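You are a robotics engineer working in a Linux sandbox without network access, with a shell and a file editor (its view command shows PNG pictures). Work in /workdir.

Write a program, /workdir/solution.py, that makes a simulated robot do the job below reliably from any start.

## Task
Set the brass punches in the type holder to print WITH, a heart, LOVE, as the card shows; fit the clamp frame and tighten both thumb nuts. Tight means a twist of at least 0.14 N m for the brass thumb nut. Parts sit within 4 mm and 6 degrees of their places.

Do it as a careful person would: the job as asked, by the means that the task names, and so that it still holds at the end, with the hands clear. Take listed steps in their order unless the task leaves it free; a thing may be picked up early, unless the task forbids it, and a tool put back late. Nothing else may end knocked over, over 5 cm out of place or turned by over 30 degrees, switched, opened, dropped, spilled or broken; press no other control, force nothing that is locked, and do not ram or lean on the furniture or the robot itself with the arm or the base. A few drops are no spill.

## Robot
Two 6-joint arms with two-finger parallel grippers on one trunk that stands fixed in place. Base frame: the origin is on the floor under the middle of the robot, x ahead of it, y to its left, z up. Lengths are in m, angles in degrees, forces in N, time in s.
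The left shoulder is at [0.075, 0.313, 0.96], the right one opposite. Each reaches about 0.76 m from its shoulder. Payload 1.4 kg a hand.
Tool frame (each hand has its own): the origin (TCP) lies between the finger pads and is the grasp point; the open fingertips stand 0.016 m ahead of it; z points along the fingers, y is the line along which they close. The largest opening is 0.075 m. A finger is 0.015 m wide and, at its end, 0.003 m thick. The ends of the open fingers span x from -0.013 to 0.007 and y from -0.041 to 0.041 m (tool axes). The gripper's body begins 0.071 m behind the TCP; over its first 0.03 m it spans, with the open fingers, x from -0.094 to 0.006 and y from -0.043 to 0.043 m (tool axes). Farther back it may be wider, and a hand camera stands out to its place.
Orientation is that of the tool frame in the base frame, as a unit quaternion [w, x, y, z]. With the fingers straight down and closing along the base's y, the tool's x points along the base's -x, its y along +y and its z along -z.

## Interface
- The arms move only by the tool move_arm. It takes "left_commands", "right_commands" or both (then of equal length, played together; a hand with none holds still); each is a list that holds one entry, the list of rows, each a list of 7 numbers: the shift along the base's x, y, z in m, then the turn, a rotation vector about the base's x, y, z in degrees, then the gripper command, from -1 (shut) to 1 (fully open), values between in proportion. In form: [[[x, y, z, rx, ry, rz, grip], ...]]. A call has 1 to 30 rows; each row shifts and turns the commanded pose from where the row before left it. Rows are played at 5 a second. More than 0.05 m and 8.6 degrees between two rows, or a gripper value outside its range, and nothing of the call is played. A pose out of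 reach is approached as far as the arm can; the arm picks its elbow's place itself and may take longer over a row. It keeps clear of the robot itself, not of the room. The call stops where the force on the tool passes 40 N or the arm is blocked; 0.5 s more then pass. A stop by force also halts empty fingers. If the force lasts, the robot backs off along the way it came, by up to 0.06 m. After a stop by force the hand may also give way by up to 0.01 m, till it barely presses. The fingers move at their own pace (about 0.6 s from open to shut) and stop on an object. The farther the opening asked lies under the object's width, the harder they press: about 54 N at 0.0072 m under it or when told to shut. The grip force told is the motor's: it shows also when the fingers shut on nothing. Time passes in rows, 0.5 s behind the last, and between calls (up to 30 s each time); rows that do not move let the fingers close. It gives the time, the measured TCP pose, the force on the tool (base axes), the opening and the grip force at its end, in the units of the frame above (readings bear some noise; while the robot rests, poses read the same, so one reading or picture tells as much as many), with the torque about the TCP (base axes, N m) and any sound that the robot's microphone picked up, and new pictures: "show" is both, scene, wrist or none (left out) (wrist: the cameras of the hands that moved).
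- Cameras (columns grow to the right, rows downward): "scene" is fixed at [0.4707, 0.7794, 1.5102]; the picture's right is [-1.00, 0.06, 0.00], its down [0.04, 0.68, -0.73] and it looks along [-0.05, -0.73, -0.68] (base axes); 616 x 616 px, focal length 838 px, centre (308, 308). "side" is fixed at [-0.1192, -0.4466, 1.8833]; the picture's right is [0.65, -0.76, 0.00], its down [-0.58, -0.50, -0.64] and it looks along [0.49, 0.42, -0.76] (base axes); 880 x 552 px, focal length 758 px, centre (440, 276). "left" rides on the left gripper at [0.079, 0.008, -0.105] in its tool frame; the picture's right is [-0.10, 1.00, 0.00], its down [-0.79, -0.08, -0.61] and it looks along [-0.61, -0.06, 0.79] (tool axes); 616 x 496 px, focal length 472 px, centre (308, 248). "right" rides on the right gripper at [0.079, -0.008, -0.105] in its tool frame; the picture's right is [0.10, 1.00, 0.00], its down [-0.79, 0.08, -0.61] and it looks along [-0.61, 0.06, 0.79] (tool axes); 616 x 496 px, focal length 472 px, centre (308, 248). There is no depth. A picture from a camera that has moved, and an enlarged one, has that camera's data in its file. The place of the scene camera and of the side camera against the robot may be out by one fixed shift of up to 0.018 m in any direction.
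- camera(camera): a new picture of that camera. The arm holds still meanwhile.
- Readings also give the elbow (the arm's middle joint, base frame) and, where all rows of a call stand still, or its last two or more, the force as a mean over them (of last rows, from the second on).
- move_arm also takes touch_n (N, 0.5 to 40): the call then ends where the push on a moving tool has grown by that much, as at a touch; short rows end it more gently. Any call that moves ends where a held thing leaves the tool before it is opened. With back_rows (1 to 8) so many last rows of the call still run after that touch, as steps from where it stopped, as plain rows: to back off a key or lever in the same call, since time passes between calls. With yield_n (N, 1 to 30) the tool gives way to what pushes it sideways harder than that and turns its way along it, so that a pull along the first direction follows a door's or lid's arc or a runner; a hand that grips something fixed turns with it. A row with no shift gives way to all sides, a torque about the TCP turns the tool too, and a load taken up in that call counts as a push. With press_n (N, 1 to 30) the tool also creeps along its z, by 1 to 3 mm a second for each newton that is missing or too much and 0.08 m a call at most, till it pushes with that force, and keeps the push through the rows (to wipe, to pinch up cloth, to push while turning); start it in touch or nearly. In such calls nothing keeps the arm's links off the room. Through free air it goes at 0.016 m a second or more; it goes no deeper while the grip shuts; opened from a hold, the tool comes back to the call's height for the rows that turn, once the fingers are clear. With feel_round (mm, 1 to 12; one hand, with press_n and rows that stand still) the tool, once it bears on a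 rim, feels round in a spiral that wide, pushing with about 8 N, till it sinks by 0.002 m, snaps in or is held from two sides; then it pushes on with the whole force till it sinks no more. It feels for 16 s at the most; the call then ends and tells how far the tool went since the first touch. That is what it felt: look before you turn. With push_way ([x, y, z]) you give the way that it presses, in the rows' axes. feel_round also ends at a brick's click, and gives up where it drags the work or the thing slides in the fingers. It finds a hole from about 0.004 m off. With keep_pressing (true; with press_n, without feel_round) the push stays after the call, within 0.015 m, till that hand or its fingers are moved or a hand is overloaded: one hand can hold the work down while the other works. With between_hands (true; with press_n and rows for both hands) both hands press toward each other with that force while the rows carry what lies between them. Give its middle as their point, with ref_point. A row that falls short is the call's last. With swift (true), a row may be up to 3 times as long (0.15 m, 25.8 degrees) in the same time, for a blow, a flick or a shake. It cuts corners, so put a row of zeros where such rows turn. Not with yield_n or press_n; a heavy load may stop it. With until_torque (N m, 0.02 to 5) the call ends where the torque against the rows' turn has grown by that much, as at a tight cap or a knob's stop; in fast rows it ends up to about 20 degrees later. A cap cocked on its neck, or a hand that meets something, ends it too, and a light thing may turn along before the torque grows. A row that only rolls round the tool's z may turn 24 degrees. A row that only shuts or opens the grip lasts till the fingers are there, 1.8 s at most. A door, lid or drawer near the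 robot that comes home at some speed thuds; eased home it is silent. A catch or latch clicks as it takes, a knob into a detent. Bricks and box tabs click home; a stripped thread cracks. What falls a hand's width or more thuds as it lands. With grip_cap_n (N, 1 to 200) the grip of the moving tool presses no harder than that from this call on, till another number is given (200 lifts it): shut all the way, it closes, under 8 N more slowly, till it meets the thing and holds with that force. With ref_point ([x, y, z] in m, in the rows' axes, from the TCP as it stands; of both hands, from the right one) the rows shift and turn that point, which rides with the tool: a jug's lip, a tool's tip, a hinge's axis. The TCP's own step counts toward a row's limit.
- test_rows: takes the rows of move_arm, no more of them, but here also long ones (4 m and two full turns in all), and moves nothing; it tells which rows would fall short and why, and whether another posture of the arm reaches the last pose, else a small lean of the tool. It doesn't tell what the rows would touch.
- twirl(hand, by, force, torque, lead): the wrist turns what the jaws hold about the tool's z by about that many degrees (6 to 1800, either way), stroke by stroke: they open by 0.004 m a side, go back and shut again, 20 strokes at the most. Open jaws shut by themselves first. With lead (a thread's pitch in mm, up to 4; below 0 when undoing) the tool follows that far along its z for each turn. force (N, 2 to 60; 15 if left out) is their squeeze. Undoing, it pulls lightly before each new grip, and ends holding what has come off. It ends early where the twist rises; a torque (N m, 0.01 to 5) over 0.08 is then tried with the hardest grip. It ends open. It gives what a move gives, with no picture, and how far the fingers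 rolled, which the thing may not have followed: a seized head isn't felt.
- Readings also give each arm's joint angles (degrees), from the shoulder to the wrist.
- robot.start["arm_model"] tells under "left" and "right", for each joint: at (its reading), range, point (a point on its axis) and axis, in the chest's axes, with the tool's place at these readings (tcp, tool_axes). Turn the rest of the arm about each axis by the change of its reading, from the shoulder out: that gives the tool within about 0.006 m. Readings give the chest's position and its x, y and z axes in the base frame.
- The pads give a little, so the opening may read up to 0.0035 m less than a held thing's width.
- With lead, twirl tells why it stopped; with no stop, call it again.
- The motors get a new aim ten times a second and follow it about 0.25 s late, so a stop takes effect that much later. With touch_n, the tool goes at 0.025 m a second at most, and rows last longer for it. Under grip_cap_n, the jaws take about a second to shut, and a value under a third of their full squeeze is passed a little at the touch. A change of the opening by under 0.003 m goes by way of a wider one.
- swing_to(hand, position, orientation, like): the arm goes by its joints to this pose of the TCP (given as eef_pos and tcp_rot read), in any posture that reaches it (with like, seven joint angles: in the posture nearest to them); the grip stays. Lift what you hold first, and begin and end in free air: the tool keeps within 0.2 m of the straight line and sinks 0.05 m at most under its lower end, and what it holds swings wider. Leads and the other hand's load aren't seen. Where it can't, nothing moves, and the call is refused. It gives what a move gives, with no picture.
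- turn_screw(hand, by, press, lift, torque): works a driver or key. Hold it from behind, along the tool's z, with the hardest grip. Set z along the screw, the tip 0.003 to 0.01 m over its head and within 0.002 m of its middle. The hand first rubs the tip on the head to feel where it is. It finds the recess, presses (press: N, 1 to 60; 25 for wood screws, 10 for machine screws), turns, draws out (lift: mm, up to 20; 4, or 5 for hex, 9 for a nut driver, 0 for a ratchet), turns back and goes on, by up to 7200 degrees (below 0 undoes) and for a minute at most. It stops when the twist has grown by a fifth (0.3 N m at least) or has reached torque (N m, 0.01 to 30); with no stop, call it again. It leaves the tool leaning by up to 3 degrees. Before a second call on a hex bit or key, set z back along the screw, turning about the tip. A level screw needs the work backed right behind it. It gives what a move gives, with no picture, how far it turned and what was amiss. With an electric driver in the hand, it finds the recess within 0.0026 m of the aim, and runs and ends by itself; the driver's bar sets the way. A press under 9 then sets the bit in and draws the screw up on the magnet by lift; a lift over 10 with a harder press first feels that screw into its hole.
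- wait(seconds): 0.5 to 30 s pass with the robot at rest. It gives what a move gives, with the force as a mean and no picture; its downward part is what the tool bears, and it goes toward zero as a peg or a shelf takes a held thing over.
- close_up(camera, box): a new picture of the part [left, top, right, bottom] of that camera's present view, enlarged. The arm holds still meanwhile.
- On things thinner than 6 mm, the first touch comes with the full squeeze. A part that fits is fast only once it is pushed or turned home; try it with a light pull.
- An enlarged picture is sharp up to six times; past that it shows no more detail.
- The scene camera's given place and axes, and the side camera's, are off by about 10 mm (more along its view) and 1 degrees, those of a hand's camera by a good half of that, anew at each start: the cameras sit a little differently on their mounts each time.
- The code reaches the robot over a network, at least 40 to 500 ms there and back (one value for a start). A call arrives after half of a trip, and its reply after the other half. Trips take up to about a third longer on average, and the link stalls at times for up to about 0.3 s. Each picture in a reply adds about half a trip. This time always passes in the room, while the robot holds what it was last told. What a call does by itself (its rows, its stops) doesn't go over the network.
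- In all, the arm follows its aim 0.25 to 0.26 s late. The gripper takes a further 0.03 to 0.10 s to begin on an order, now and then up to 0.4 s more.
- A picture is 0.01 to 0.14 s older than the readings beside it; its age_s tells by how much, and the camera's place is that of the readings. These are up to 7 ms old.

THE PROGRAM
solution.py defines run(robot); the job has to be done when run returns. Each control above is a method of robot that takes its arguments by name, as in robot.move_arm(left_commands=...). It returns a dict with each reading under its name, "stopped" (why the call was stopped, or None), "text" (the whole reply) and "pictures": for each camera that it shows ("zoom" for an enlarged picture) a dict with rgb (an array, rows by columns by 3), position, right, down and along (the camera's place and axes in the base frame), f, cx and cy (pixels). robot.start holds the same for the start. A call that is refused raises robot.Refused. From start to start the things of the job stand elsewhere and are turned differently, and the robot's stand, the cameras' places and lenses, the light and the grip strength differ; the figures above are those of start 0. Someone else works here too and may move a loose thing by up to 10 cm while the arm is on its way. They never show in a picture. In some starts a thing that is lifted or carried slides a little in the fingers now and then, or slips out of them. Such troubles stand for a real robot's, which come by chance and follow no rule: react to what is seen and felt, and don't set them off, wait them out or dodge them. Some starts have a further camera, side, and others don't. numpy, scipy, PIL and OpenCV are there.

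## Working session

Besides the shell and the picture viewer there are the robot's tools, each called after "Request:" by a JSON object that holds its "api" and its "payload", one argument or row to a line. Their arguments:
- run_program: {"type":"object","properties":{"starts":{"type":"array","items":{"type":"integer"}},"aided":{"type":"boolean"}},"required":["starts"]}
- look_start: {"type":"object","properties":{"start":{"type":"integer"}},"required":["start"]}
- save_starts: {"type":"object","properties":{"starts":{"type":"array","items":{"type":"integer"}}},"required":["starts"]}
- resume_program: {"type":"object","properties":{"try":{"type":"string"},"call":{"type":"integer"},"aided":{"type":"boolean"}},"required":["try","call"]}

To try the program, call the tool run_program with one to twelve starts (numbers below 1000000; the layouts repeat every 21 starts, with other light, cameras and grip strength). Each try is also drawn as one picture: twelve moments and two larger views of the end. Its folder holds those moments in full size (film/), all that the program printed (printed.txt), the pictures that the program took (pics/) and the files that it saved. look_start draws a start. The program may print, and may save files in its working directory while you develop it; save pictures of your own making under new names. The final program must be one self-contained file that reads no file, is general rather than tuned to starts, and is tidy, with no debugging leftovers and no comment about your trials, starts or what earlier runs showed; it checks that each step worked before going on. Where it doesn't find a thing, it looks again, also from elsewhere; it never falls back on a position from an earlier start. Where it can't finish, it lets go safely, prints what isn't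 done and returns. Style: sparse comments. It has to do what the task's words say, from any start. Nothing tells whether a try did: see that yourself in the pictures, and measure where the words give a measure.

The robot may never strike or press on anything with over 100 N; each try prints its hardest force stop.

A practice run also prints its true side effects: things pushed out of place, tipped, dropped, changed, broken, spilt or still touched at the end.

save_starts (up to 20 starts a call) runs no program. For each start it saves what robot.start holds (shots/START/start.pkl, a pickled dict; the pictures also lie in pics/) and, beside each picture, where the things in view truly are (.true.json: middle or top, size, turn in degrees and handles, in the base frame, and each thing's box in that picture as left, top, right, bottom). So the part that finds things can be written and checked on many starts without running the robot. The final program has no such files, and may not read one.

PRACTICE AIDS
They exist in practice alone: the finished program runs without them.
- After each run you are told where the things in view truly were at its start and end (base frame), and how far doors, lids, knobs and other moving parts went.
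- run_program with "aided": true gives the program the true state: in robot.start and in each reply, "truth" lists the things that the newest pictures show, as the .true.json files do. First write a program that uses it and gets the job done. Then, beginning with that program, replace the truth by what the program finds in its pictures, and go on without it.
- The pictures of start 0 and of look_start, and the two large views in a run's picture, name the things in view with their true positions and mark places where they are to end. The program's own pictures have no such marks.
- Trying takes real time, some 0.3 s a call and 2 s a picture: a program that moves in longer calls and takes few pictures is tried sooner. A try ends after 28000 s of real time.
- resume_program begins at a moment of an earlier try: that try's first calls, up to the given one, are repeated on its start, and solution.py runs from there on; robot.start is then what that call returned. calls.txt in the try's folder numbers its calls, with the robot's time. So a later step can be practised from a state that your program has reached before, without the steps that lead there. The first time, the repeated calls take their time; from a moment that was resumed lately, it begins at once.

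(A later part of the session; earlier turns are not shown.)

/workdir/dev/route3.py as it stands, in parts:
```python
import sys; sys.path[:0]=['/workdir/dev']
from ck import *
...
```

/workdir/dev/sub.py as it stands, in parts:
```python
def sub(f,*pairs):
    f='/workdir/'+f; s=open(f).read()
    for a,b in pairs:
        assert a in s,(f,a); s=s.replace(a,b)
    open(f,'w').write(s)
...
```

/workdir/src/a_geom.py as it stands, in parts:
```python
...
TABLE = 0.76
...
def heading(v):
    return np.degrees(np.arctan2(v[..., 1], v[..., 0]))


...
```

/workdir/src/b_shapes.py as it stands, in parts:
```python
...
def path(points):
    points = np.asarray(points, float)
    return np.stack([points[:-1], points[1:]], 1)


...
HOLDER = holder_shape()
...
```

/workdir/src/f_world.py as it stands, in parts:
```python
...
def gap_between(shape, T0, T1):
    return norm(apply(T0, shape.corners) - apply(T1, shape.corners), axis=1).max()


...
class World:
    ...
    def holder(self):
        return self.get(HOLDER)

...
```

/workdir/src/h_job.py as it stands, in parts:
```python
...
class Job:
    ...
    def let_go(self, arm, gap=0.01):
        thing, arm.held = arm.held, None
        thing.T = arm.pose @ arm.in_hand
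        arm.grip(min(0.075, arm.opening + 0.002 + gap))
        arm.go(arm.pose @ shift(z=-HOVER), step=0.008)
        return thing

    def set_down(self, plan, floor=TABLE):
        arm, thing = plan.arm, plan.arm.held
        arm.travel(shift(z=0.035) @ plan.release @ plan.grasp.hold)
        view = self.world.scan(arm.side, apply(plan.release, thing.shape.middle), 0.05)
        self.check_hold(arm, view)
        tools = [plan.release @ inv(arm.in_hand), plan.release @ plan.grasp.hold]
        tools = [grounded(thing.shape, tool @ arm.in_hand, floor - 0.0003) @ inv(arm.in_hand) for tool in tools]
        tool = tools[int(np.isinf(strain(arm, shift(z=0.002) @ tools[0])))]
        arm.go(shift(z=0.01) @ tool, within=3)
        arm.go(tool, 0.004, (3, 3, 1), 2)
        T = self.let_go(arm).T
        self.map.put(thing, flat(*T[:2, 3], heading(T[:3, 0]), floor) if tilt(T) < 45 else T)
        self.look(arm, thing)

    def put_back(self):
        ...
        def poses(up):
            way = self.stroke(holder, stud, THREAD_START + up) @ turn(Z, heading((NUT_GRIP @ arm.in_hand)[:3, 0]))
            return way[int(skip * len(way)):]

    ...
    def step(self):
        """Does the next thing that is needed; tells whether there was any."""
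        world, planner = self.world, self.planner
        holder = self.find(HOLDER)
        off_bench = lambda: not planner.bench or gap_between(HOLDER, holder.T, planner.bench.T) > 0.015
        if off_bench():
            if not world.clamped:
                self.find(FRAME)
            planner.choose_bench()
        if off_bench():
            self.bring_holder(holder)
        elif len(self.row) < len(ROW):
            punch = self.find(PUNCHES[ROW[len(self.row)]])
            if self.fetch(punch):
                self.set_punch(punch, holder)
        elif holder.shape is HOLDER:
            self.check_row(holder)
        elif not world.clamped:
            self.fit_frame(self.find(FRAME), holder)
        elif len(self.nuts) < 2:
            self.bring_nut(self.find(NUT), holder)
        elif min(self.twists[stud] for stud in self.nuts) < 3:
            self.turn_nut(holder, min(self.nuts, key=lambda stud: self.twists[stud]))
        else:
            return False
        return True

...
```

```bash
cd /workdir && cat src/g_plan.py; cat dev/jobtail.py dev/y2.py dev/chaos.py mk.sh
```

```text
# ---------------------------------------------------------------- grasps

HOVER = 0.04
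GRASP = [("pick", float, (4, 4)), ("hold", float, (4, 4)), ("width", float), ("cost", float), ("kind", int)]
TIP = A([(6, 0, 16), (-4.5, 0, 16)]) * MM
PAD = A([p for p in grid(np.arange(-27, 6.1, 1.5), [0], np.arange(-8, 16.1, 1.5)) if p[0] > 0.95 * p[2] - 20]) * MM
OUTPOSTS = np.r_[grid([-4, 6], [-18, 18], [16]), grid([-31, -12], [-23, 23], [-12]),
                 grid([-94, -43], [-43, 0, 43], [-61]), grid([62, 96], [-24, 0, 24], [-87, -125])] * MM


def tips_at(x, y, z, yaw, lean=0.0):
    """The tool with its tips over a place (in mm), their lower corner at that height."""
    T = tool_at((0, 0, 0), yaw, lean)
    corners = apply(T, TIP)
    return pose(A([x, y, z]) * MM - [*corners.mean(0)[:2], corners[:, 2].min()]) @ T


def punch_grasps(shape):
    a, grasps = width_of(shape) / 2, []
    choices = grid(np.arange(-102, 103, 6), np.arange(-9, 10, 3) * MM, np.arange(8.5, 24, 3) * MM)
    tools = tool_at(np.c_[choices[:, 1], 0 * choices[:, 1], choices[:, 2]], 0, choices[:, 0]) @ shift(-MM, 0, -0.011)
    x, _, z = np.moveaxis(apply(tools, PAD), -1, 0)
    for yaw, half, width in ((0, a, 0.018), (180, a, 0.018), (90, 0.009, 2 * a), (270, 0.009, 2 * a)):
        area = 2.25 * ((abs(x) < half) & (z > 0) & (z < 0.022)).sum(1)
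        on_flange = ((abs(x) < half + 0.0015) & (z < 0.008)).any(1) & (yaw % 180 == 0)
        grasps += [(turn(Z, yaw) @ tools[k],) * 2 + (width, 0.4 * ramp(area[k], 150, 40) + 8 * abs(choices[k, 1]),
                                                     1000 * yaw + choices[k, 0])
                   for k in np.flatnonzero((area > 40) & ~on_flange)]
    return grasps


def holder_grasps():
    """Over its whole width, or by its nearer wall with the hand leaning outward."""
    grasps = []
    for kind, (yaw, lean) in enumerate(grid([0, 180], [-24, -12, 0, 12, 24, 36])):
        grasps.append((tips_at(0, 0, 3, yaw, lean),) * 2 + (0.048, 0, kind))
        for slant in range(0, 36, 5):
            at = shift(0, -0.0185, 0.0116 - 0.007 * np.sin(np.radians(slant)))
            grasps.append((at @ turn(X, slant) @ tips_at(0, 0, 0, yaw, lean), tips_at(0, -18.7, 10.5, yaw, lean),
                           0.0105, 0.4 + abs(lean) / 40 + slant / 100, 100 + kind))
    return grasps


def frame_grasps():
    """Across its width: with the tips past its lower face, or, if it lies flat, only with their ends."""
    grasps = []
    for x, yaw, lean in grid([-24, 0, 24], [0, 180], range(-24, 43, 6)):
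        for slant, z, cost in ((0, -2, 0), (5, -0.5, 0.25), (9, -0.5, 0.45), (0, 1.6, 0.6 + abs(x) / 60)):
            tool = shift(0, 0.022, z * MM) @ turn(X, slant) @ tips_at(x if yaw else -x, -22, 0, yaw, lean)
            grasps.append((tool, tool, 0.044, cost + (24 - x) / 120, len(grasps)))
    return grasps


@functools.lru_cache(None)
def grasps_of(shape):
    if shape.kind is HOLDER:
        grasps = holder_grasps()
    elif shape.kind is FRAME:
        grasps = frame_grasps()
    elif shape is NUT:
        grasps = [(tips_at(0, 0, 2.2, yaw, lean),) * 2 + (0.0218, 0, k)
                  for k, (yaw, lean) in enumerate(grid(range(0, 360, 20), range(-24, 43, 12)))]
    else:
        grasps = punch_grasps(shape)
    return np.rec.array(grasps, GRASP)


@functools.lru_cache(None)
def fitting_grasps(shape):
    """Upright grasps for the holder; a punch juts out past the fingers toward its neighbour."""
    if shape is NUT:
        return grasps_of(NUT)[grasps_of(NUT).hold[:, 2, 2] < -0.999]
    tool = tips_at(width_of(shape) / 2 / MM - 8.2, 0, 9.5, 180)
    flips = (0, 180) if shape in [PUNCHES[k] for k in "IHO"] else (0,)
    return np.rec.array([(turn(Z, flip) @ tool,) * 2 + (0.018, 0, -1 - flip) for flip in flips], GRASP)


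def slanted(thing, grasps, angles):
    """The same grasps, also taken askew: the thing turns as the fingers shut."""
    sets = [grasps.copy() for _ in angles]
    for each, angle in zip(sets, angles):
        each.pick = inv(thing.T) @ about(thing.middle, turn(Z, angle)) @ thing.T @ grasps.pick
        each.cost += abs(angle) / 25
    return np.concatenate(sets).view(np.recarray)


def grounded(shape, T, floor=TABLE):
    T = T.copy()
    T[..., 2, 3] += floor - apply(T, shape.corners)[..., 2].min(-1)
    return T


def clears_table(poses):
    corners = np.r_[TIP, A([(-94, 0, -61), (96, 0, -87), (96, 0, -125)]) * MM]
    return (apply(poses, corners)[..., 2] - A([1.5, 1.5, 6, 8, 8]) * MM).min(-1) > TABLE


def strain(arm, poses):
    """The cost of holding the hand so: endless beyond reach or in the table."""
    margin = np.minimum(arm.reach(poses), arm.reach(poses @ shift(z=-HOVER)))
    cost = 0.3 * ramp(margin, 14, 0) + 0.15 * ((180 - tilt(poses)) / 45) ** 2 + 0.4 * arm.stretch(poses) ** 2
    return np.where((margin > 0.5) & clears_table(poses), cost, np.inf)


# ---------------------------------------------------------------- plans

Plan = collections.namedtuple("Plan", "cost arm grasp spread release")


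class Planner:
    def __init__(self, world):
        self.world, self.bench = world, None
        self.failures = collections.Counter()

    def crowding(self, thing, tool, width, spread, least=0.0012):
        """The cost of what stands near the hand as it comes to a pose and shuts."""
        way = A([tool @ shift(z=-back) for back in (0, 0.012, 0.025, HOVER)])
        P = np.r_[apply(way, gripper(round(spread / MM)).skin).reshape(-1, 3),
                  apply(tool, gripper(round(width / MM)).skin)]
        room = self.world.room(P, [thing], 0.008).min()
        return 0.6 * ramp(room, 0.007, 0) ** 2 if room > least and P[:, 2].min() > TABLE - 0.002 + least else np.inf

    def approach(self, thing, grasp, T):
        """The cost of a grasp among the neighbours, and the opening to come with."""
        body = thing.shape.solids[-1] if small(thing) else A([[0, 0, 0]])
        span = max(grasp.width, 2 * abs(apply(inv(grasp.pick), body)[:, 1]).max() * small(thing))
        return min((self.crowding(thing, T @ grasp.pick, grasp.width, span + gap) + cost, span + gap)
                   for gap, cost in ((0.012, 0), (0.007, 0.2)))

    def holds(self, arm, thing, grasps):
        """The best usable grasp of each kind, best first."""
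        costs, best, tries = grasps.cost + strain(arm, thing.T @ grasps.pick), {}, collections.Counter()
        for k in np.argsort(costs)[:np.isfinite(costs).sum()]:
            kind = grasps.kind[k]
            if tries[kind] < 10 and costs[k] < best.get(kind, [np.inf])[0] - 0.05:
                tries[kind] += 1
                cost, spread = self.approach(thing, grasps[k], thing.T)
                if costs[k] + cost < best.get(kind, [np.inf])[0]:
                    best[kind] = Plan(costs[k] + cost, arm, grasps[k], spread, None)
        plans = [p._replace(cost=p.cost + self.failures[thing, arm, p.grasp.kind]) for p in best.values()]
        return sorted(plans, key=lambda p: p.cost)

    def spots(self, thing):
        """Free places on the table and their costs."""
        world = self.world
        P = grid(np.arange(0.25, 0.68, 0.011), np.arange(-0.6, 0.5, 0.011), [TABLE + 0.003])
        room = np.min([world.room(P, [thing], 0.05), world.lookup(world.to_clutter, P) - 0.005,
                       world.lookup(world.to_edge, P) + 0.006, self.bench.distance(P) - 0.006], 0)
        cost = 0.5 * ramp(room, 0.045, 0.02) + 0.6 * norm(P - place(self.bench.T), axis=1)
        return P[room > 0.026], cost[room > 0.026]

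    def prospects(self, thing, poses):
        """About how many moves a thing will still need from each of some poses that are alike in tilt."""
        arms = self.world.arms
        if tilt(poses[0]) > 45:
            grasps = grasps_of(thing.shape)
            upright = np.any([clears_table(self.rocked(thing, flat(0, 0), grasps, share) @ grasps.hold)
                              for share in (-1, 1)], 0)
            grasps = grasps[upright & clears_table(poses[0] @ grasps.hold)]
            holds = grasps.hold[np.unique(grasps.kind, return_index=True)[1]]
            return np.min([1.5 + self.awkward(thing, arm, poses @ G) for arm in arms.values() for G in holds] +
                          [2.5 + 2 * poses[:, 0, 3]], 0)
        flips = (0,) if thing.named or thing.shape is NUT else (0, 180)
        beyond = np.maximum(norm((place(poses) - SHOULDER["right"])[:, :2], axis=1) - 0.45, 0)
        holds = fitting_grasps(thing.shape).hold[::1 + 3 * (thing.shape is NUT)]
        return np.mean([np.min([self.awkward(thing, arms["right"], poses @ turn(Z, flip) @ G) for G in holds] +
                               [1.2 + 2 * beyond], 0) for flip in flips], 0)

    def awkward(self, thing, arm, tools):
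        """Strain, and a rough measure of crowding, for many poses of the hand."""
        costs = strain(arm, tools)
        usable = np.isfinite(costs)
        if usable.any():
            room = self.world.room(apply(tools[usable], OUTPOSTS), [thing], 0.01).min(-1)
            costs[usable] += np.where(room > 0.003, 0.3 * ramp(room, 0.01, 0.003), np.inf)
        return costs

    @staticmethod
    def rocked(thing, poses, grasps, share):
        """Poses tipped about the closing axis by a share of the angle from which the thing surely falls back."""
        axis = grasps.hold[..., :3, 1]
        half_base = np.where(abs(axis[..., 1]) > 0.5, width_of(thing.shape) / 2, 0.013)
        limit = 0.66 * np.degrees(np.arctan(half_base / 0.0103))
        return grounded(thing.shape, poses @ pose(R=rot(share * limit[..., None] * axis)))

    def shuttle(self, thing):
        """The best move of a small thing to a place from which it is easier to fit."""
        spots, costs = self.spots(thing)
        if not len(spots):
            return None
        keep = np.unique(np.r_[np.argsort(costs)[:45], np.argsort(costs)[::len(costs) // 45 + 1]])
        yaws = np.arange(0, 360, 15)
        upright = (pose(spots[keep])[:, None] @ turn(Z, yaws)).reshape(-1, 4, 4)
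        faces, options = [upright], []
        if tilt(thing.T) > 65:
            faces.append(upright @ pose(R=thing.T[:3, :3]) @ pose(-thing.shape.middle))
        holds = [plan for arm in self.world.arms.values() for plan in self.holds(
            arm, thing, slanted(thing, grasps_of(thing.shape), (0, -12, 12, -24, 24) if thing.shape.glyph else (0,)))]
        for landings in (grounded(thing.shape, face) for face in faces):
            values = self.prospects(thing, landings) + np.repeat(costs[keep], len(yaws))
            shares = (0, -0.5, 0.5, -0.75, 0.75, -1, 1) if tilt(landings[0]) < 45 < tilt(thing.T) else (0,)
            for plan, share in ((plan, share) for plan in holds for share in shares):
                if clears_table(self.rocked(thing, landings[0], plan.grasp, share) @ plan.grasp.hold):
                    poses = self.rocked(thing, landings, plan.grasp, share)
                    totals = plan.cost + values + strain(plan.arm, poses @ plan.grasp.hold) + 0.3 * share ** 2
                    options += [plan._replace(cost=totals[k], release=poses[k]) for k in np.argsort(totals)[:80:2]]
        return self.cheapest(thing, options)

    def cheapest(self, thing, options):
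        best = None
        for plan in sorted(options, key=lambda p: p.cost)[:1500]:
            if plan.cost >= (best.cost - 0.03 if best else np.inf):
                break
            width = plan.grasp.width
            cost = plan.cost + self.crowding(thing, plan.release @ plan.grasp.hold, width, width + 0.01)
            if cost < (best.cost if best else np.inf):
                best = plan._replace(cost=cost)
        return best

    def transfers(self, thing, goals):
        """For each goal of a large thing the cost of the best way to bring it there, and those ways."""
        holds = [plan for arm in self.world.arms.values() for plan in self.holds(arm, thing, grasps_of(thing.shape))]
        costs = [plan.cost + strain(plan.arm, goals @ plan.grasp.hold) for plan in holds]
        return holds, A(costs).reshape(len(holds), len(goals))

    def transfer(self, thing, goal):
        holds, costs = self.transfers(thing, goal[None])
        return self.cheapest(thing, [plan._replace(cost=cost, release=goal) for plan, (cost,) in zip(holds, costs)])

    def in_the_way(self, poses, margin=0.028):
        """The loose small things, and which of them a holder at each pose would crowd."""
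        loose = [t for t in self.world.map.things if small(t)]
        local = apply(inv(poses), A([t.middle for t in loose]).reshape(-1, 3))
        return loose, norm(np.maximum(abs(local[..., :2]) - [0.113, 0.024], 0), axis=-1) < margin

    def choose_bench(self):
        """Picks the place where the holder is worked on: in upright reach of the right hand."""
        world, holder, frame = self.world, self.world.holder, self.world.get(FRAME)
        choices = grid(np.arange(0.26, 0.56, 0.006), np.arange(-0.56, 0.05, 0.012), range(-114, -65, 6))
        poses = np.r_[[holder.T], pose(np.c_[choices[:, :2], np.full(len(choices), TABLE)]) @ turn(Z, choices[:, 2])]
        cost = np.where(np.arange(len(poses)) == 0, -1.0, abs(heading(poses[:, :3, 0]) + 90) / 120) - poses[:, 1, 3]
        for x, yaw in ((-62, 180), (62, 180), *grid([-STUD, STUD], [90, 30, 150])):
            tools = poses @ tips_at(x, 0, 20, 0) @ turn(Z, -yaw)
            cost += strain(world.arms["right"], tools) / 3
        keep = np.isfinite(cost)
        poses, cost = poses[keep], cost[keep]
        rim_points = apply(poses, dotted(rim(113, 24, 3), 12)[0])
        movable = [t for t in world.things if small(t) or t is holder]
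        room = np.minimum(world.room(rim_points, movable, 0.04), world.lookup(world.to_clutter, rim_points)).min(1)
        edge = world.lookup(world.to_edge, rim_points * 0.8 + 0.2 * place(poses)[:, None]).min(1)
        sweep = apply(poses, np.concatenate([circle(x, 103, 98, 24) for x in (-STUD, STUD)]) * MM)
        cost += 1.5 * ramp(room, 0.025, 0.008) + 2 * ramp(room, 0.01, 0.004) + ramp(edge, 0.03, 0.005)
        cost += 0.7 * self.in_the_way(poses)[1].sum(1)
        cost += np.where((room > 0.004) & (edge > 0.006) & (world.room(sweep).min(1) > 0), 0, np.inf)
        order = np.argsort(cost)[:min(600, np.isfinite(cost).sum())]
        poses, cost = poses[order], cost[order]
        moved = norm(place(poses) - place(holder.T), axis=1) > 1e-6
        cost += moved * np.minimum(self.transfers(holder, poses)[1].min(0, initial=5), 5)
        if frame:
            cost += np.minimum(self.transfers(frame, poses @ shift(z=0.02))[1].min(0, initial=5), 5)
        if not len(poses):
            raise Trouble("there is no room for the holder within reach")
        self.bench = Thing(HOLDER, poses[cost.argmin()])
        return cost.min()


import io
JOB=[]; CK={}
ALL={**NAME,SET_HOLDER:'setholder',CLAMPED_HOLDER:'clamped'}; SHAPES={id(k):v for k,v in ALL.items()}
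def freeze(job):
    class P(pickle.Pickler):
        def persistent_id(s,o):
            if isinstance(o,Shape) and id(o) in SHAPES: return SHAPES.get(id(o),'x')
            if isinstance(o,Spy): return 'robot'
            if isinstance(o,type) and o.__name__ in CLASSES: return 'cls'+o.__name__
    b=io.BytesIO(); P(b).dump(job); return b.getvalue()
CLASSES={c.__name__:c for c in (Job,World,Map,Arm,Planner,Thing,Fit,Plan,Shape)}
def thaw(data,robot):
    class U(pickle.Unpickler):
        def persistent_load(s,k): return robot if k=='robot' else CLASSES[k[3:]] if k.startswith('cls') else {v:q for q,v in ALL.items()}.get(k)
    return U(io.BytesIO(data)).load()
def gs(p,t): return '%s lean %.0f slant %.0f w%.1f sp%.0f k%d c%.2f'%(p.arm.side,180-tilt(t.T@p.grasp.pick),norm(rotvec(p.grasp.pick@inv(p.grasp.hold))),p.grasp.width*1e3,p.spread*1e3,p.grasp.kind,p.cost)
LIMIT=[3000]
class Enough(Exception): pass
def checkpoint(job):
    if NOW[0]>LIMIT[0]: raise Enough()
    job.world.last_fit=None; CK[BASE[0]+len(LOG)]=freeze(job); say('CK',BASE[0]+len(LOG))
BASE=[0]
wrap(Job,'step',before=checkpoint)
wrap(Job,'take',before=lambda s,t,p: say('TAKE',nm(t),ps(t.T),gs(p,t),'' if p.release is None else '-> '+ps(p.release)),after=lambda r,s,t,p: say('  took' if r else '  NOT TAKEN','op',p.arm.opening*1e3))
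wrap(Job,'check_hold',before=lambda s,a,v: setattr(s,'_ih',a.in_hand),after=lambda r,s,a,v: say('  hold',r,'d',mm(place(a.in_hand)-place(s._ih)),rotvec(a.in_hand@inv(s._ih)).round(1),'sup',s.world.last_fit.support,'let',float(s.world.last_fit.letter),'sh',s.world.last_fit.share))
wrap(Job,'set_punch',before=lambda s,p,h: say('SET',nm(p)),after=lambda r,s,p,h: say('  set',nm(p),ps(s.world.fitted[p]) if p in s.world.fitted else 'FAILED '+ps(inv(h.T)@p.T)))
wrap(Job,'recover',before=lambda s,a: say('SLIPPED/RECOVER',a.side,nm(a.held),'op',a.opening*1e3))
wrap(Trouble,'__init__',before=lambda s,*a: say('TROUBLE',*a))
wrap(World,'survey',before=lambda s,*a: say('SURVEY'))
wrap(Job,'put_back',before=lambda s: say('PUT BACK'))
wrap(Job,'confirm_frame',after=lambda r,s,a,f,h: say('  frame',s.world.clamped,ps(inv(h.T)@s.world.last_fit.T),s.world.last_fit.support))
wrap(Planner,'choose_bench',after=lambda r,s: say('BENCH',ps(s.bench.T),r))
def _rel(a):
    h=a.world.holder
    return '' if not (a.held and h and h.distance(place(a.pose))<.04) else 'in holder %s %s'%(mm(place(inv(h.T)@a.pose@a.in_hand)),rotvec(inv(h.T)@a.pose@a.in_hand).round(1))
wrap(Arm,'go',before=lambda a,T,*x,**k: setattr(a,'_n',len(LOG)),after=lambda r,a,T,*x,**k: say('    go',r,'n',len(LOG)-a._n,'err',mm(place(a.pose)-place(T)),'%.1f'%norm(rotvec(a.pose@inv(T))),'F',a.force.round(),_rel(a)))
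wrap(Arm,'push',after=lambda r,a,*d,**k: say('    push',mm(d[0]),len(d),'F',a.force.round(),_rel(a)))
def finish():
    pickle.dump(CK,open('ck.pkl','wb'))
def resumed(robot,run,call):
    job=thaw(pickle.load(open('/workdir/runs/%s/ck.pkl'%run,'rb'))[call],robot); BASE[0]=call; WORLD.append(job.world)
    job.__dict__.setdefault('twists',collections.Counter()); job.__dict__.setdefault('misses',collections.Counter())
    for a in job.world.arms.values():
        a.ahead=a.ahead if len(getattr(a,'ahead',[]))==6 else STILL
        if a.side+'_eef_pos' in robot.start: a.note(robot.start)
    return job
wrap(Job,'check_row',after=lambda r,s,h: say('  row',len(s.row),h.shape is SET_HOLDER))
def truth(word):
    T=next((r[2]['truth'] for r in LOG[::-1] if r[2].get('truth')),[])
    return [(t['name'],t.get('centre'),t.get('yaw'),t.get('tilt')) for t in T if word in t['name']]
def _nutsay(r,s,h,stud):
    w=s.world; f=w.last_fit
    say('  NUT',stud,r,'holder',ps(h.T),'fit',mm(place(inv(h.T)@f.T)),'sup',f.support,'tw',s.twists[stud],[t[1:3] for t in truth('nut') if t[1][2]>.775])
wrap(Job,'sight_nut',after=_nutsay)
def _fol(r,a,poses,*x,**k):
    if 'until_torque' in k or (a.held and a.held.shape is NUT and len(poses)==1 and x==(0.003,)): say('    follow',k,r['stopped'],'err',mm(place(a.pose)-place(poses[-1])),'left %.0f'%norm(rotvec(a.pose@inv(poses[-1]))),'F',a.force.round(),r[a.side+'_moment'],'op',a.opening*1e3,_rel(a))
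wrap(Arm,'follow',after=_fol)

def truerow():
    T=next((r[2]['truth'] for r in LOG[::-1] if r[2].get('truth')),[]); h=[t for t in T if 'holder' in t['name']]
    if not h: return ''
    a=np.radians(h[0]['yaw']); u=A([np.cos(a),np.sin(a),0])*-np.sign(np.sin(a)); c=A(h[0]['centre'])
    x=sorted([(A(t['centre'])-c)@u for t in T if 'punch' in t['name'] and abs((A(t['centre'])-c)@u)<.07 and abs(np.cross(A(t['centre'])-c,u)[2])<.01],reverse=True)[:9]
    return '%s %s'%(mm(A(x)-PACKED[:len(x)]).round(),h[0]['centre'][:2])
wrap(Job,'close_row',before=lambda s,a,h: setattr(s,'_tr',truerow()),after=lambda r,s,a,h: say('  SHOVE %.1f'%((r-PACKED[len(s.row)])*1e3),s._tr,'->',truerow()))
_run=run
def main(robot):
    try: _run(robot)
    finally: finish()
run=guarded(main)
# dev only: opens the fingers at random to rehearse the recovery from drops
import os,re
_m=re.search(r'start(\d+)',os.getcwd()); START=int(_m[1]) if _m else -1
RNG=np.random.default_rng(abs(START)); DOOM=[0]; DROPS=collections.Counter()
def _doom(r,s,t,p):
    kind='frame' if t.shape.kind is FRAME else 'nut' if t.shape is NUT else 'holder' if t.shape.kind is HOLDER else 'punch'
    prob,most,calls={'frame':(.9,2,3),'nut':(.5,2,2),'holder':(.4,1,1),'punch':(.17,4,2)}[kind]; DOOM[0]=0
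    if r and START>=1000 and DROPS[kind]<most and RNG.random()<prob: DROPS[kind]+=1; DOOM[0]=RNG.integers(1,calls+1)
wrap(Job,'take',after=_doom)
_play=Arm.play
def play(s,rows,**o):
    if s.held and DOOM[0]:
        DOOM[0]-=1
        if not DOOM[0]:
            _play(s,list(rows[:RNG.integers(1,len(rows))])+[STILL],**o); say('CHAOS drop',nm(s.held),ps(s.pose@s.in_hand))
            s.grip(min(.075,s.opening+.012)); s.grip(0)
    return _play(s,rows,**o)
Arm.play=play
print('cwd',os.getcwd()[-40:])
#!/bin/bash
# mk.sh [dev files...] : build solution.py
cat src/*.py "$@" > solution.py && python -c "import ast;ast.parse(open('solution.py').read())" && wc -l solution.py
```

```bash
cd /workdir && cat src/d_map.py; grep -n "class Thing" -A32 src/b_shapes.py; cat dev/st.sh dev/t.sh
```

```text
# ---------------------------------------------------------------- where the hands and the things truly are

def gravity(points, axes, tool):
    """Rough torque of the arm's own weight on each joint; its sign also decides on which side a gear's play lies."""
    middles = np.r_[(points[:4] + points[1:5]) / 2, [points[4], points[4] + 0.09 * tool[:3, 2]]]
    weights = A([0, 12, 10, 4, 4, 6.0])
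    torque = A([np.cross(weights[j:] @ (middles[j:] - points[j]), -Z) @ axes[j] for j in range(6)])
    return torque + 0.2 * np.tanh(torque / 0.03)


OFFSET, SAG, PLAY, TIP_SHIFT, CAMERA_TURN, FOOT, STRETCH = np.split(np.arange(32), [6, 12, 18, 21, 24, 30])
BACKLASH, JITTER = A([0.125, 0.04, 0.01, 0.015, 0.04, 0.02]), np.radians([0.1, 0.07, 0.07, 0.1, 0.12, 0.12])


class Map:
    """A Kalman filter over the errors of the arms and of the scene camera, and over the poses of the things."""
    FIRST, ERRORS = {"left": 0, "right": 32, "scene": 64}, 70

    def __init__(self):
        mean, spread = np.zeros((2, 32))
        mean[SAG], mean[STRETCH], mean[FOOT] = A([0, 0.8, 0, 6, 6, 0]) * MM, 2 * MM, [0, 0, 0, 0, -0.008, 0]
        spread[OFFSET], spread[SAG] = np.radians([1, 0.6, 0.6, 2.5, 2.5, 2.5]), A([0, 0.5, 0.8, 2.5, 2.5, 0]) * MM
        spread[PLAY], spread[TIP_SHIFT], spread[CAMERA_TURN], spread[STRETCH] = JITTER, 0.8 * MM, 0.005, 2 * MM
        spread[FOOT] = [0.009, 0.009, 0.005, 0.012, 0.012, 0]
        self.P = np.diag(np.r_[spread, spread, np.repeat([0.015, 0.017], 3)] ** 2)
        self.errors, self.things = np.r_[mean, mean, np.zeros(6)], []
        self.slack = {side: np.zeros(6) for side in SHOULDER}

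    def of(self, camera):
        return self.errors[self.FIRST[camera]:][:32]

    def slot(self, thing):
        return self.ERRORS + 6 * self.things.index(thing) + np.arange(6)

    def tool(self, side, read, slack=None):
        """The true pose of a hand for its reading."""
        e, q = self.of(side), joints(side, read)
        points, axes, nominal = chain(side, q)
        q += np.degrees(e[OFFSET] + e[SAG] * gravity(points, axes, nominal) + e[PLAY])
        bent = pose(e[STRETCH] @ unit(points[2:4] - points[1:3])) @ chain(
            side, q + (self.slack[side] if slack is None else slack))[2]
        return about(SHOULDER[side], nudged(np.eye(4), e[FOOT])) @ bent @ inv(nominal) @ read @ shift(*e[TIP_SHIFT])

    def reach(self, side, T):
        """Degrees left to the nearest joint limit; below zero the pose is out of reach."""
        e = self.of(side)
        q = joints(side, about(SHOULDER[side], nudged(np.eye(4), -e[FOOT])) @ T) - np.degrees(e[OFFSET])
        return np.minimum(q - JOINT_LOW, JOINT_HIGH - q).min(-1)

    def reading_for(self, side, T, now):
        """The reading at which a hand will truly be at a pose, once the gears have taken up their backlash."""
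        read, slack = T, self.slack[side]
        for k in range(4):
            if k == 3:
                slack = np.clip(slack - 8 * (joints(side, read) - joints(side, now)), -BACKLASH, BACKLASH)
            read = read @ inv(self.tool(side, read, slack)) @ T
        return read

    def moved(self, side, turns):
        self.slack[side] = np.clip(self.slack[side] - turns, -BACKLASH, BACKLASH)
        keep, k = np.exp(-0.05 - abs(turns).max() / 12), self.FIRST[side] + PLAY
        self.errors[k] *= keep
        self.P[k] *= keep
        self.P[:, k] *= keep
        self.P[k, k] += (1 - keep ** 2) * JITTER ** 2

    def gradient(self, view, thing, known=True):
        """How the errors would show in the thing's pose, as the view gives it."""
        H, p, first = np.zeros((6, len(self.P))), place(thing.T), self.FIRST[view.name]
        screws = lambda points, axes: np.c_[np.cross(axes, p - points), axes].T
        slides = np.eye(6, 3)
        if view.name == "scene":
            H[:, first:first + 6] = np.c_[slides, screws(view.eye, np.eye(3))]
        else:
            points, axes, tool = chain(view.name, joints(view.name, view.hand.T))
            S = screws(points, axes)
            H[:, first:first + 32] = np.c_[
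                S, S * gravity(points, axes, tool), S, slides @ tool[:3, :3], screws(place(tool), tool[:3, :3].T),
                slides, screws(points[0], np.eye(3)), slides @ unit(points[2:4] - points[1:3]).T]
        if known:
            H[:, self.slot(thing)] = -np.eye(6)
        return H

    def freedom(self, view, T, level):
        """How far a large thing may seem off its pose in a view."""
        H = self.gradient(view, Thing(None, T), known=False)
        rise, lean = (0.0007, 0.005) if level else (0.012, 0.1)
        return np.sqrt(np.diag(H @ self.P @ H.T)) + [0.05, 0.05, rise, lean, lean, 0.2]

    def doubt(self, view, thing):
        H = self.gradient(view, thing)[:3]
        return np.sqrt(np.trace(H @ self.P @ H.T))

    def update(self, H, miss, noise, gate=np.inf):
        S = H @ self.P @ H.T + noise
        if miss @ np.linalg.solve(S, miss) > gate:
            return False
        K = np.linalg.solve(S, H @ self.P).T
        step, keep = K @ miss, np.eye(len(self.P)) - K @ H
        self.P = keep @ self.P @ keep.T + K @ noise @ K.T
        self.errors += step[:self.ERRORS]
        for thing, twist in zip(self.things, step[self.ERRORS:].reshape(-1, 6)):
            thing.T = nudged(thing.T, twist)
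        return True

    def remove(self, thing):
        if thing in self.things:
            self.P = np.delete(np.delete(self.P, self.slot(thing), 0), self.slot(thing), 1)
            self.things.remove(thing)

    def put(self, thing, T, spread=0.003):
        self.remove(thing)
        thing.T = T
        self.things.append(thing)
        self.P = np.pad(self.P, (0, 6))
        self.loosen(thing, np.repeat([spread, 20 * spread], 3))

    def loosen(self, thing, spread):
        self.P[self.slot(thing), self.slot(thing)] += np.square(spread)

    def observe(self, view, thing, fit):
        if not (thing in self.things and self.update(self.gradient(view, thing), between(fit.T, thing.T),
                                                     fit.covariance, 25)):
            self.put(thing, fit.T, 0.05)
            self.update(self.gradient(view, thing), np.zeros(6), fit.covariance)

    def settle(self, thing, floor, gate=14):
        """Uses that the thing lies on one of its faces at that height, if so it seems."""
        faces = thing.shape.hull
        face = faces[(faces[:, :3] @ thing.T[2, :3]).argmin()]
        down = thing.T[:3, :3] @ face[:3]
        H = np.zeros((3, len(self.P)))
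        H[:, self.slot(thing)[2:5]] = np.eye(3)
        miss = np.r_[floor - face[3] - thing.T[2, 3], np.cross(down, -Z)[:2]]
        return self.update(H, miss, np.diag([3e-4, 4e-3, 4e-3]) ** 2, gate)


#!/bin/bash
for f in /workdir/runs/$1_start*/trace.txt; do s=${f#*start}; echo "${s%/*}: NOTTAKEN $(grep -c 'NOT TAKEN' $f) takes $(grep -c ' TAKE ' $f) putback $(grep -c 'PUT BACK' $f) slip $(grep -c SLIPPED $f) survey $(grep -c SURVEY $f) trouble $(grep -c TROUBLE $f) failed $(grep -c FAILED $f) holdF $(grep -c 'hold False' $f) goF $(grep -c 'go False' $f) strokes $(grep -c ' NUT ' $f) nutmiss $(grep ' NUT ' $f | grep -c '20 False') pushes $(grep -c ' push ' $f)"; done
#!/bin/bash
# t.sh RUN [skip] [n] : trace without routine sightings
grep -v "MAP\| dq \|saw . holder\|saw . board\|saw . card\|miss . card\|miss . board" runs/$1/trace.txt | tail -n +${2:-1} | head -${3:-70} | cut -c1-${4:-420}
```

```bash
cd /workdir && grep -n "class Thing" -A14 src/*.py | head -30; python - <<'E'
import sys; sys.path[:0]=['/workdir/dev']
from sub import sub
sub('src/h_job.py',
("""        T = self.let_go(arm).T
""","""        T = self.let_go(arm).T
        if thing.shape.kind is HOLDER:
            thing.floor = TABLE
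"""),
("""        off_bench = lambda: not planner.bench or gap_between(HOLDER, holder.T, planner.bench.T) > 0.015
""","""        off_bench = lambda: not (planner.bench and holder.floor) or gap_between(HOLDER, holder.T, planner.bench.T) > 0.015
"""))
sub('src/g_plan.py',
("""        cost = np.where(np.arange(len(poses)) == 0, -1.0, abs(heading(poses[:, :3, 0]) + 90) / 120) - poses[:, 1, 3]
""","""        cost = abs(heading(poses[:, :3, 0]) + 90) / 120 - poses[:, 1, 3]
        cost[0] = -1 - holder.T[1, 3] if holder.floor else np.inf
"""))
E
./mk.sh dev/tail.py dev/jobtail.py dev/chaos.py dev/y2.py; nproc; free -g | head -2
```

```text
src/c_view.py:27:class Thing:
src/c_view.py-28-    def __init__(self, shape, T, floor=TABLE):
src/c_view.py-29-        self.shape, self.T, self.floor, self.named, self.moves = shape, T, floor, False, 0
src/c_view.py-30-
src/c_view.py-31-    @property
src/c_view.py-32-    def middle(self):
src/c_view.py-33-        return apply(self.T, self.shape.middle)
src/c_view.py-34-
src/c_view.py-35-    def distance(self, P):
src/c_view.py-36-        return self.shape.distance(apply(inv(self.T), P))
src/c_view.py-37-
src/c_view.py-38-
src/c_view.py-39-class Lens:
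src/c_view.py-40-    """A camera's pose and optics, and the known things that may stand in its way."""
src/c_view.py-41-
2165 solution.py
2
               total        used        free      shared  buff/cache   available
Mem:               3           0           2           0           0           3
```

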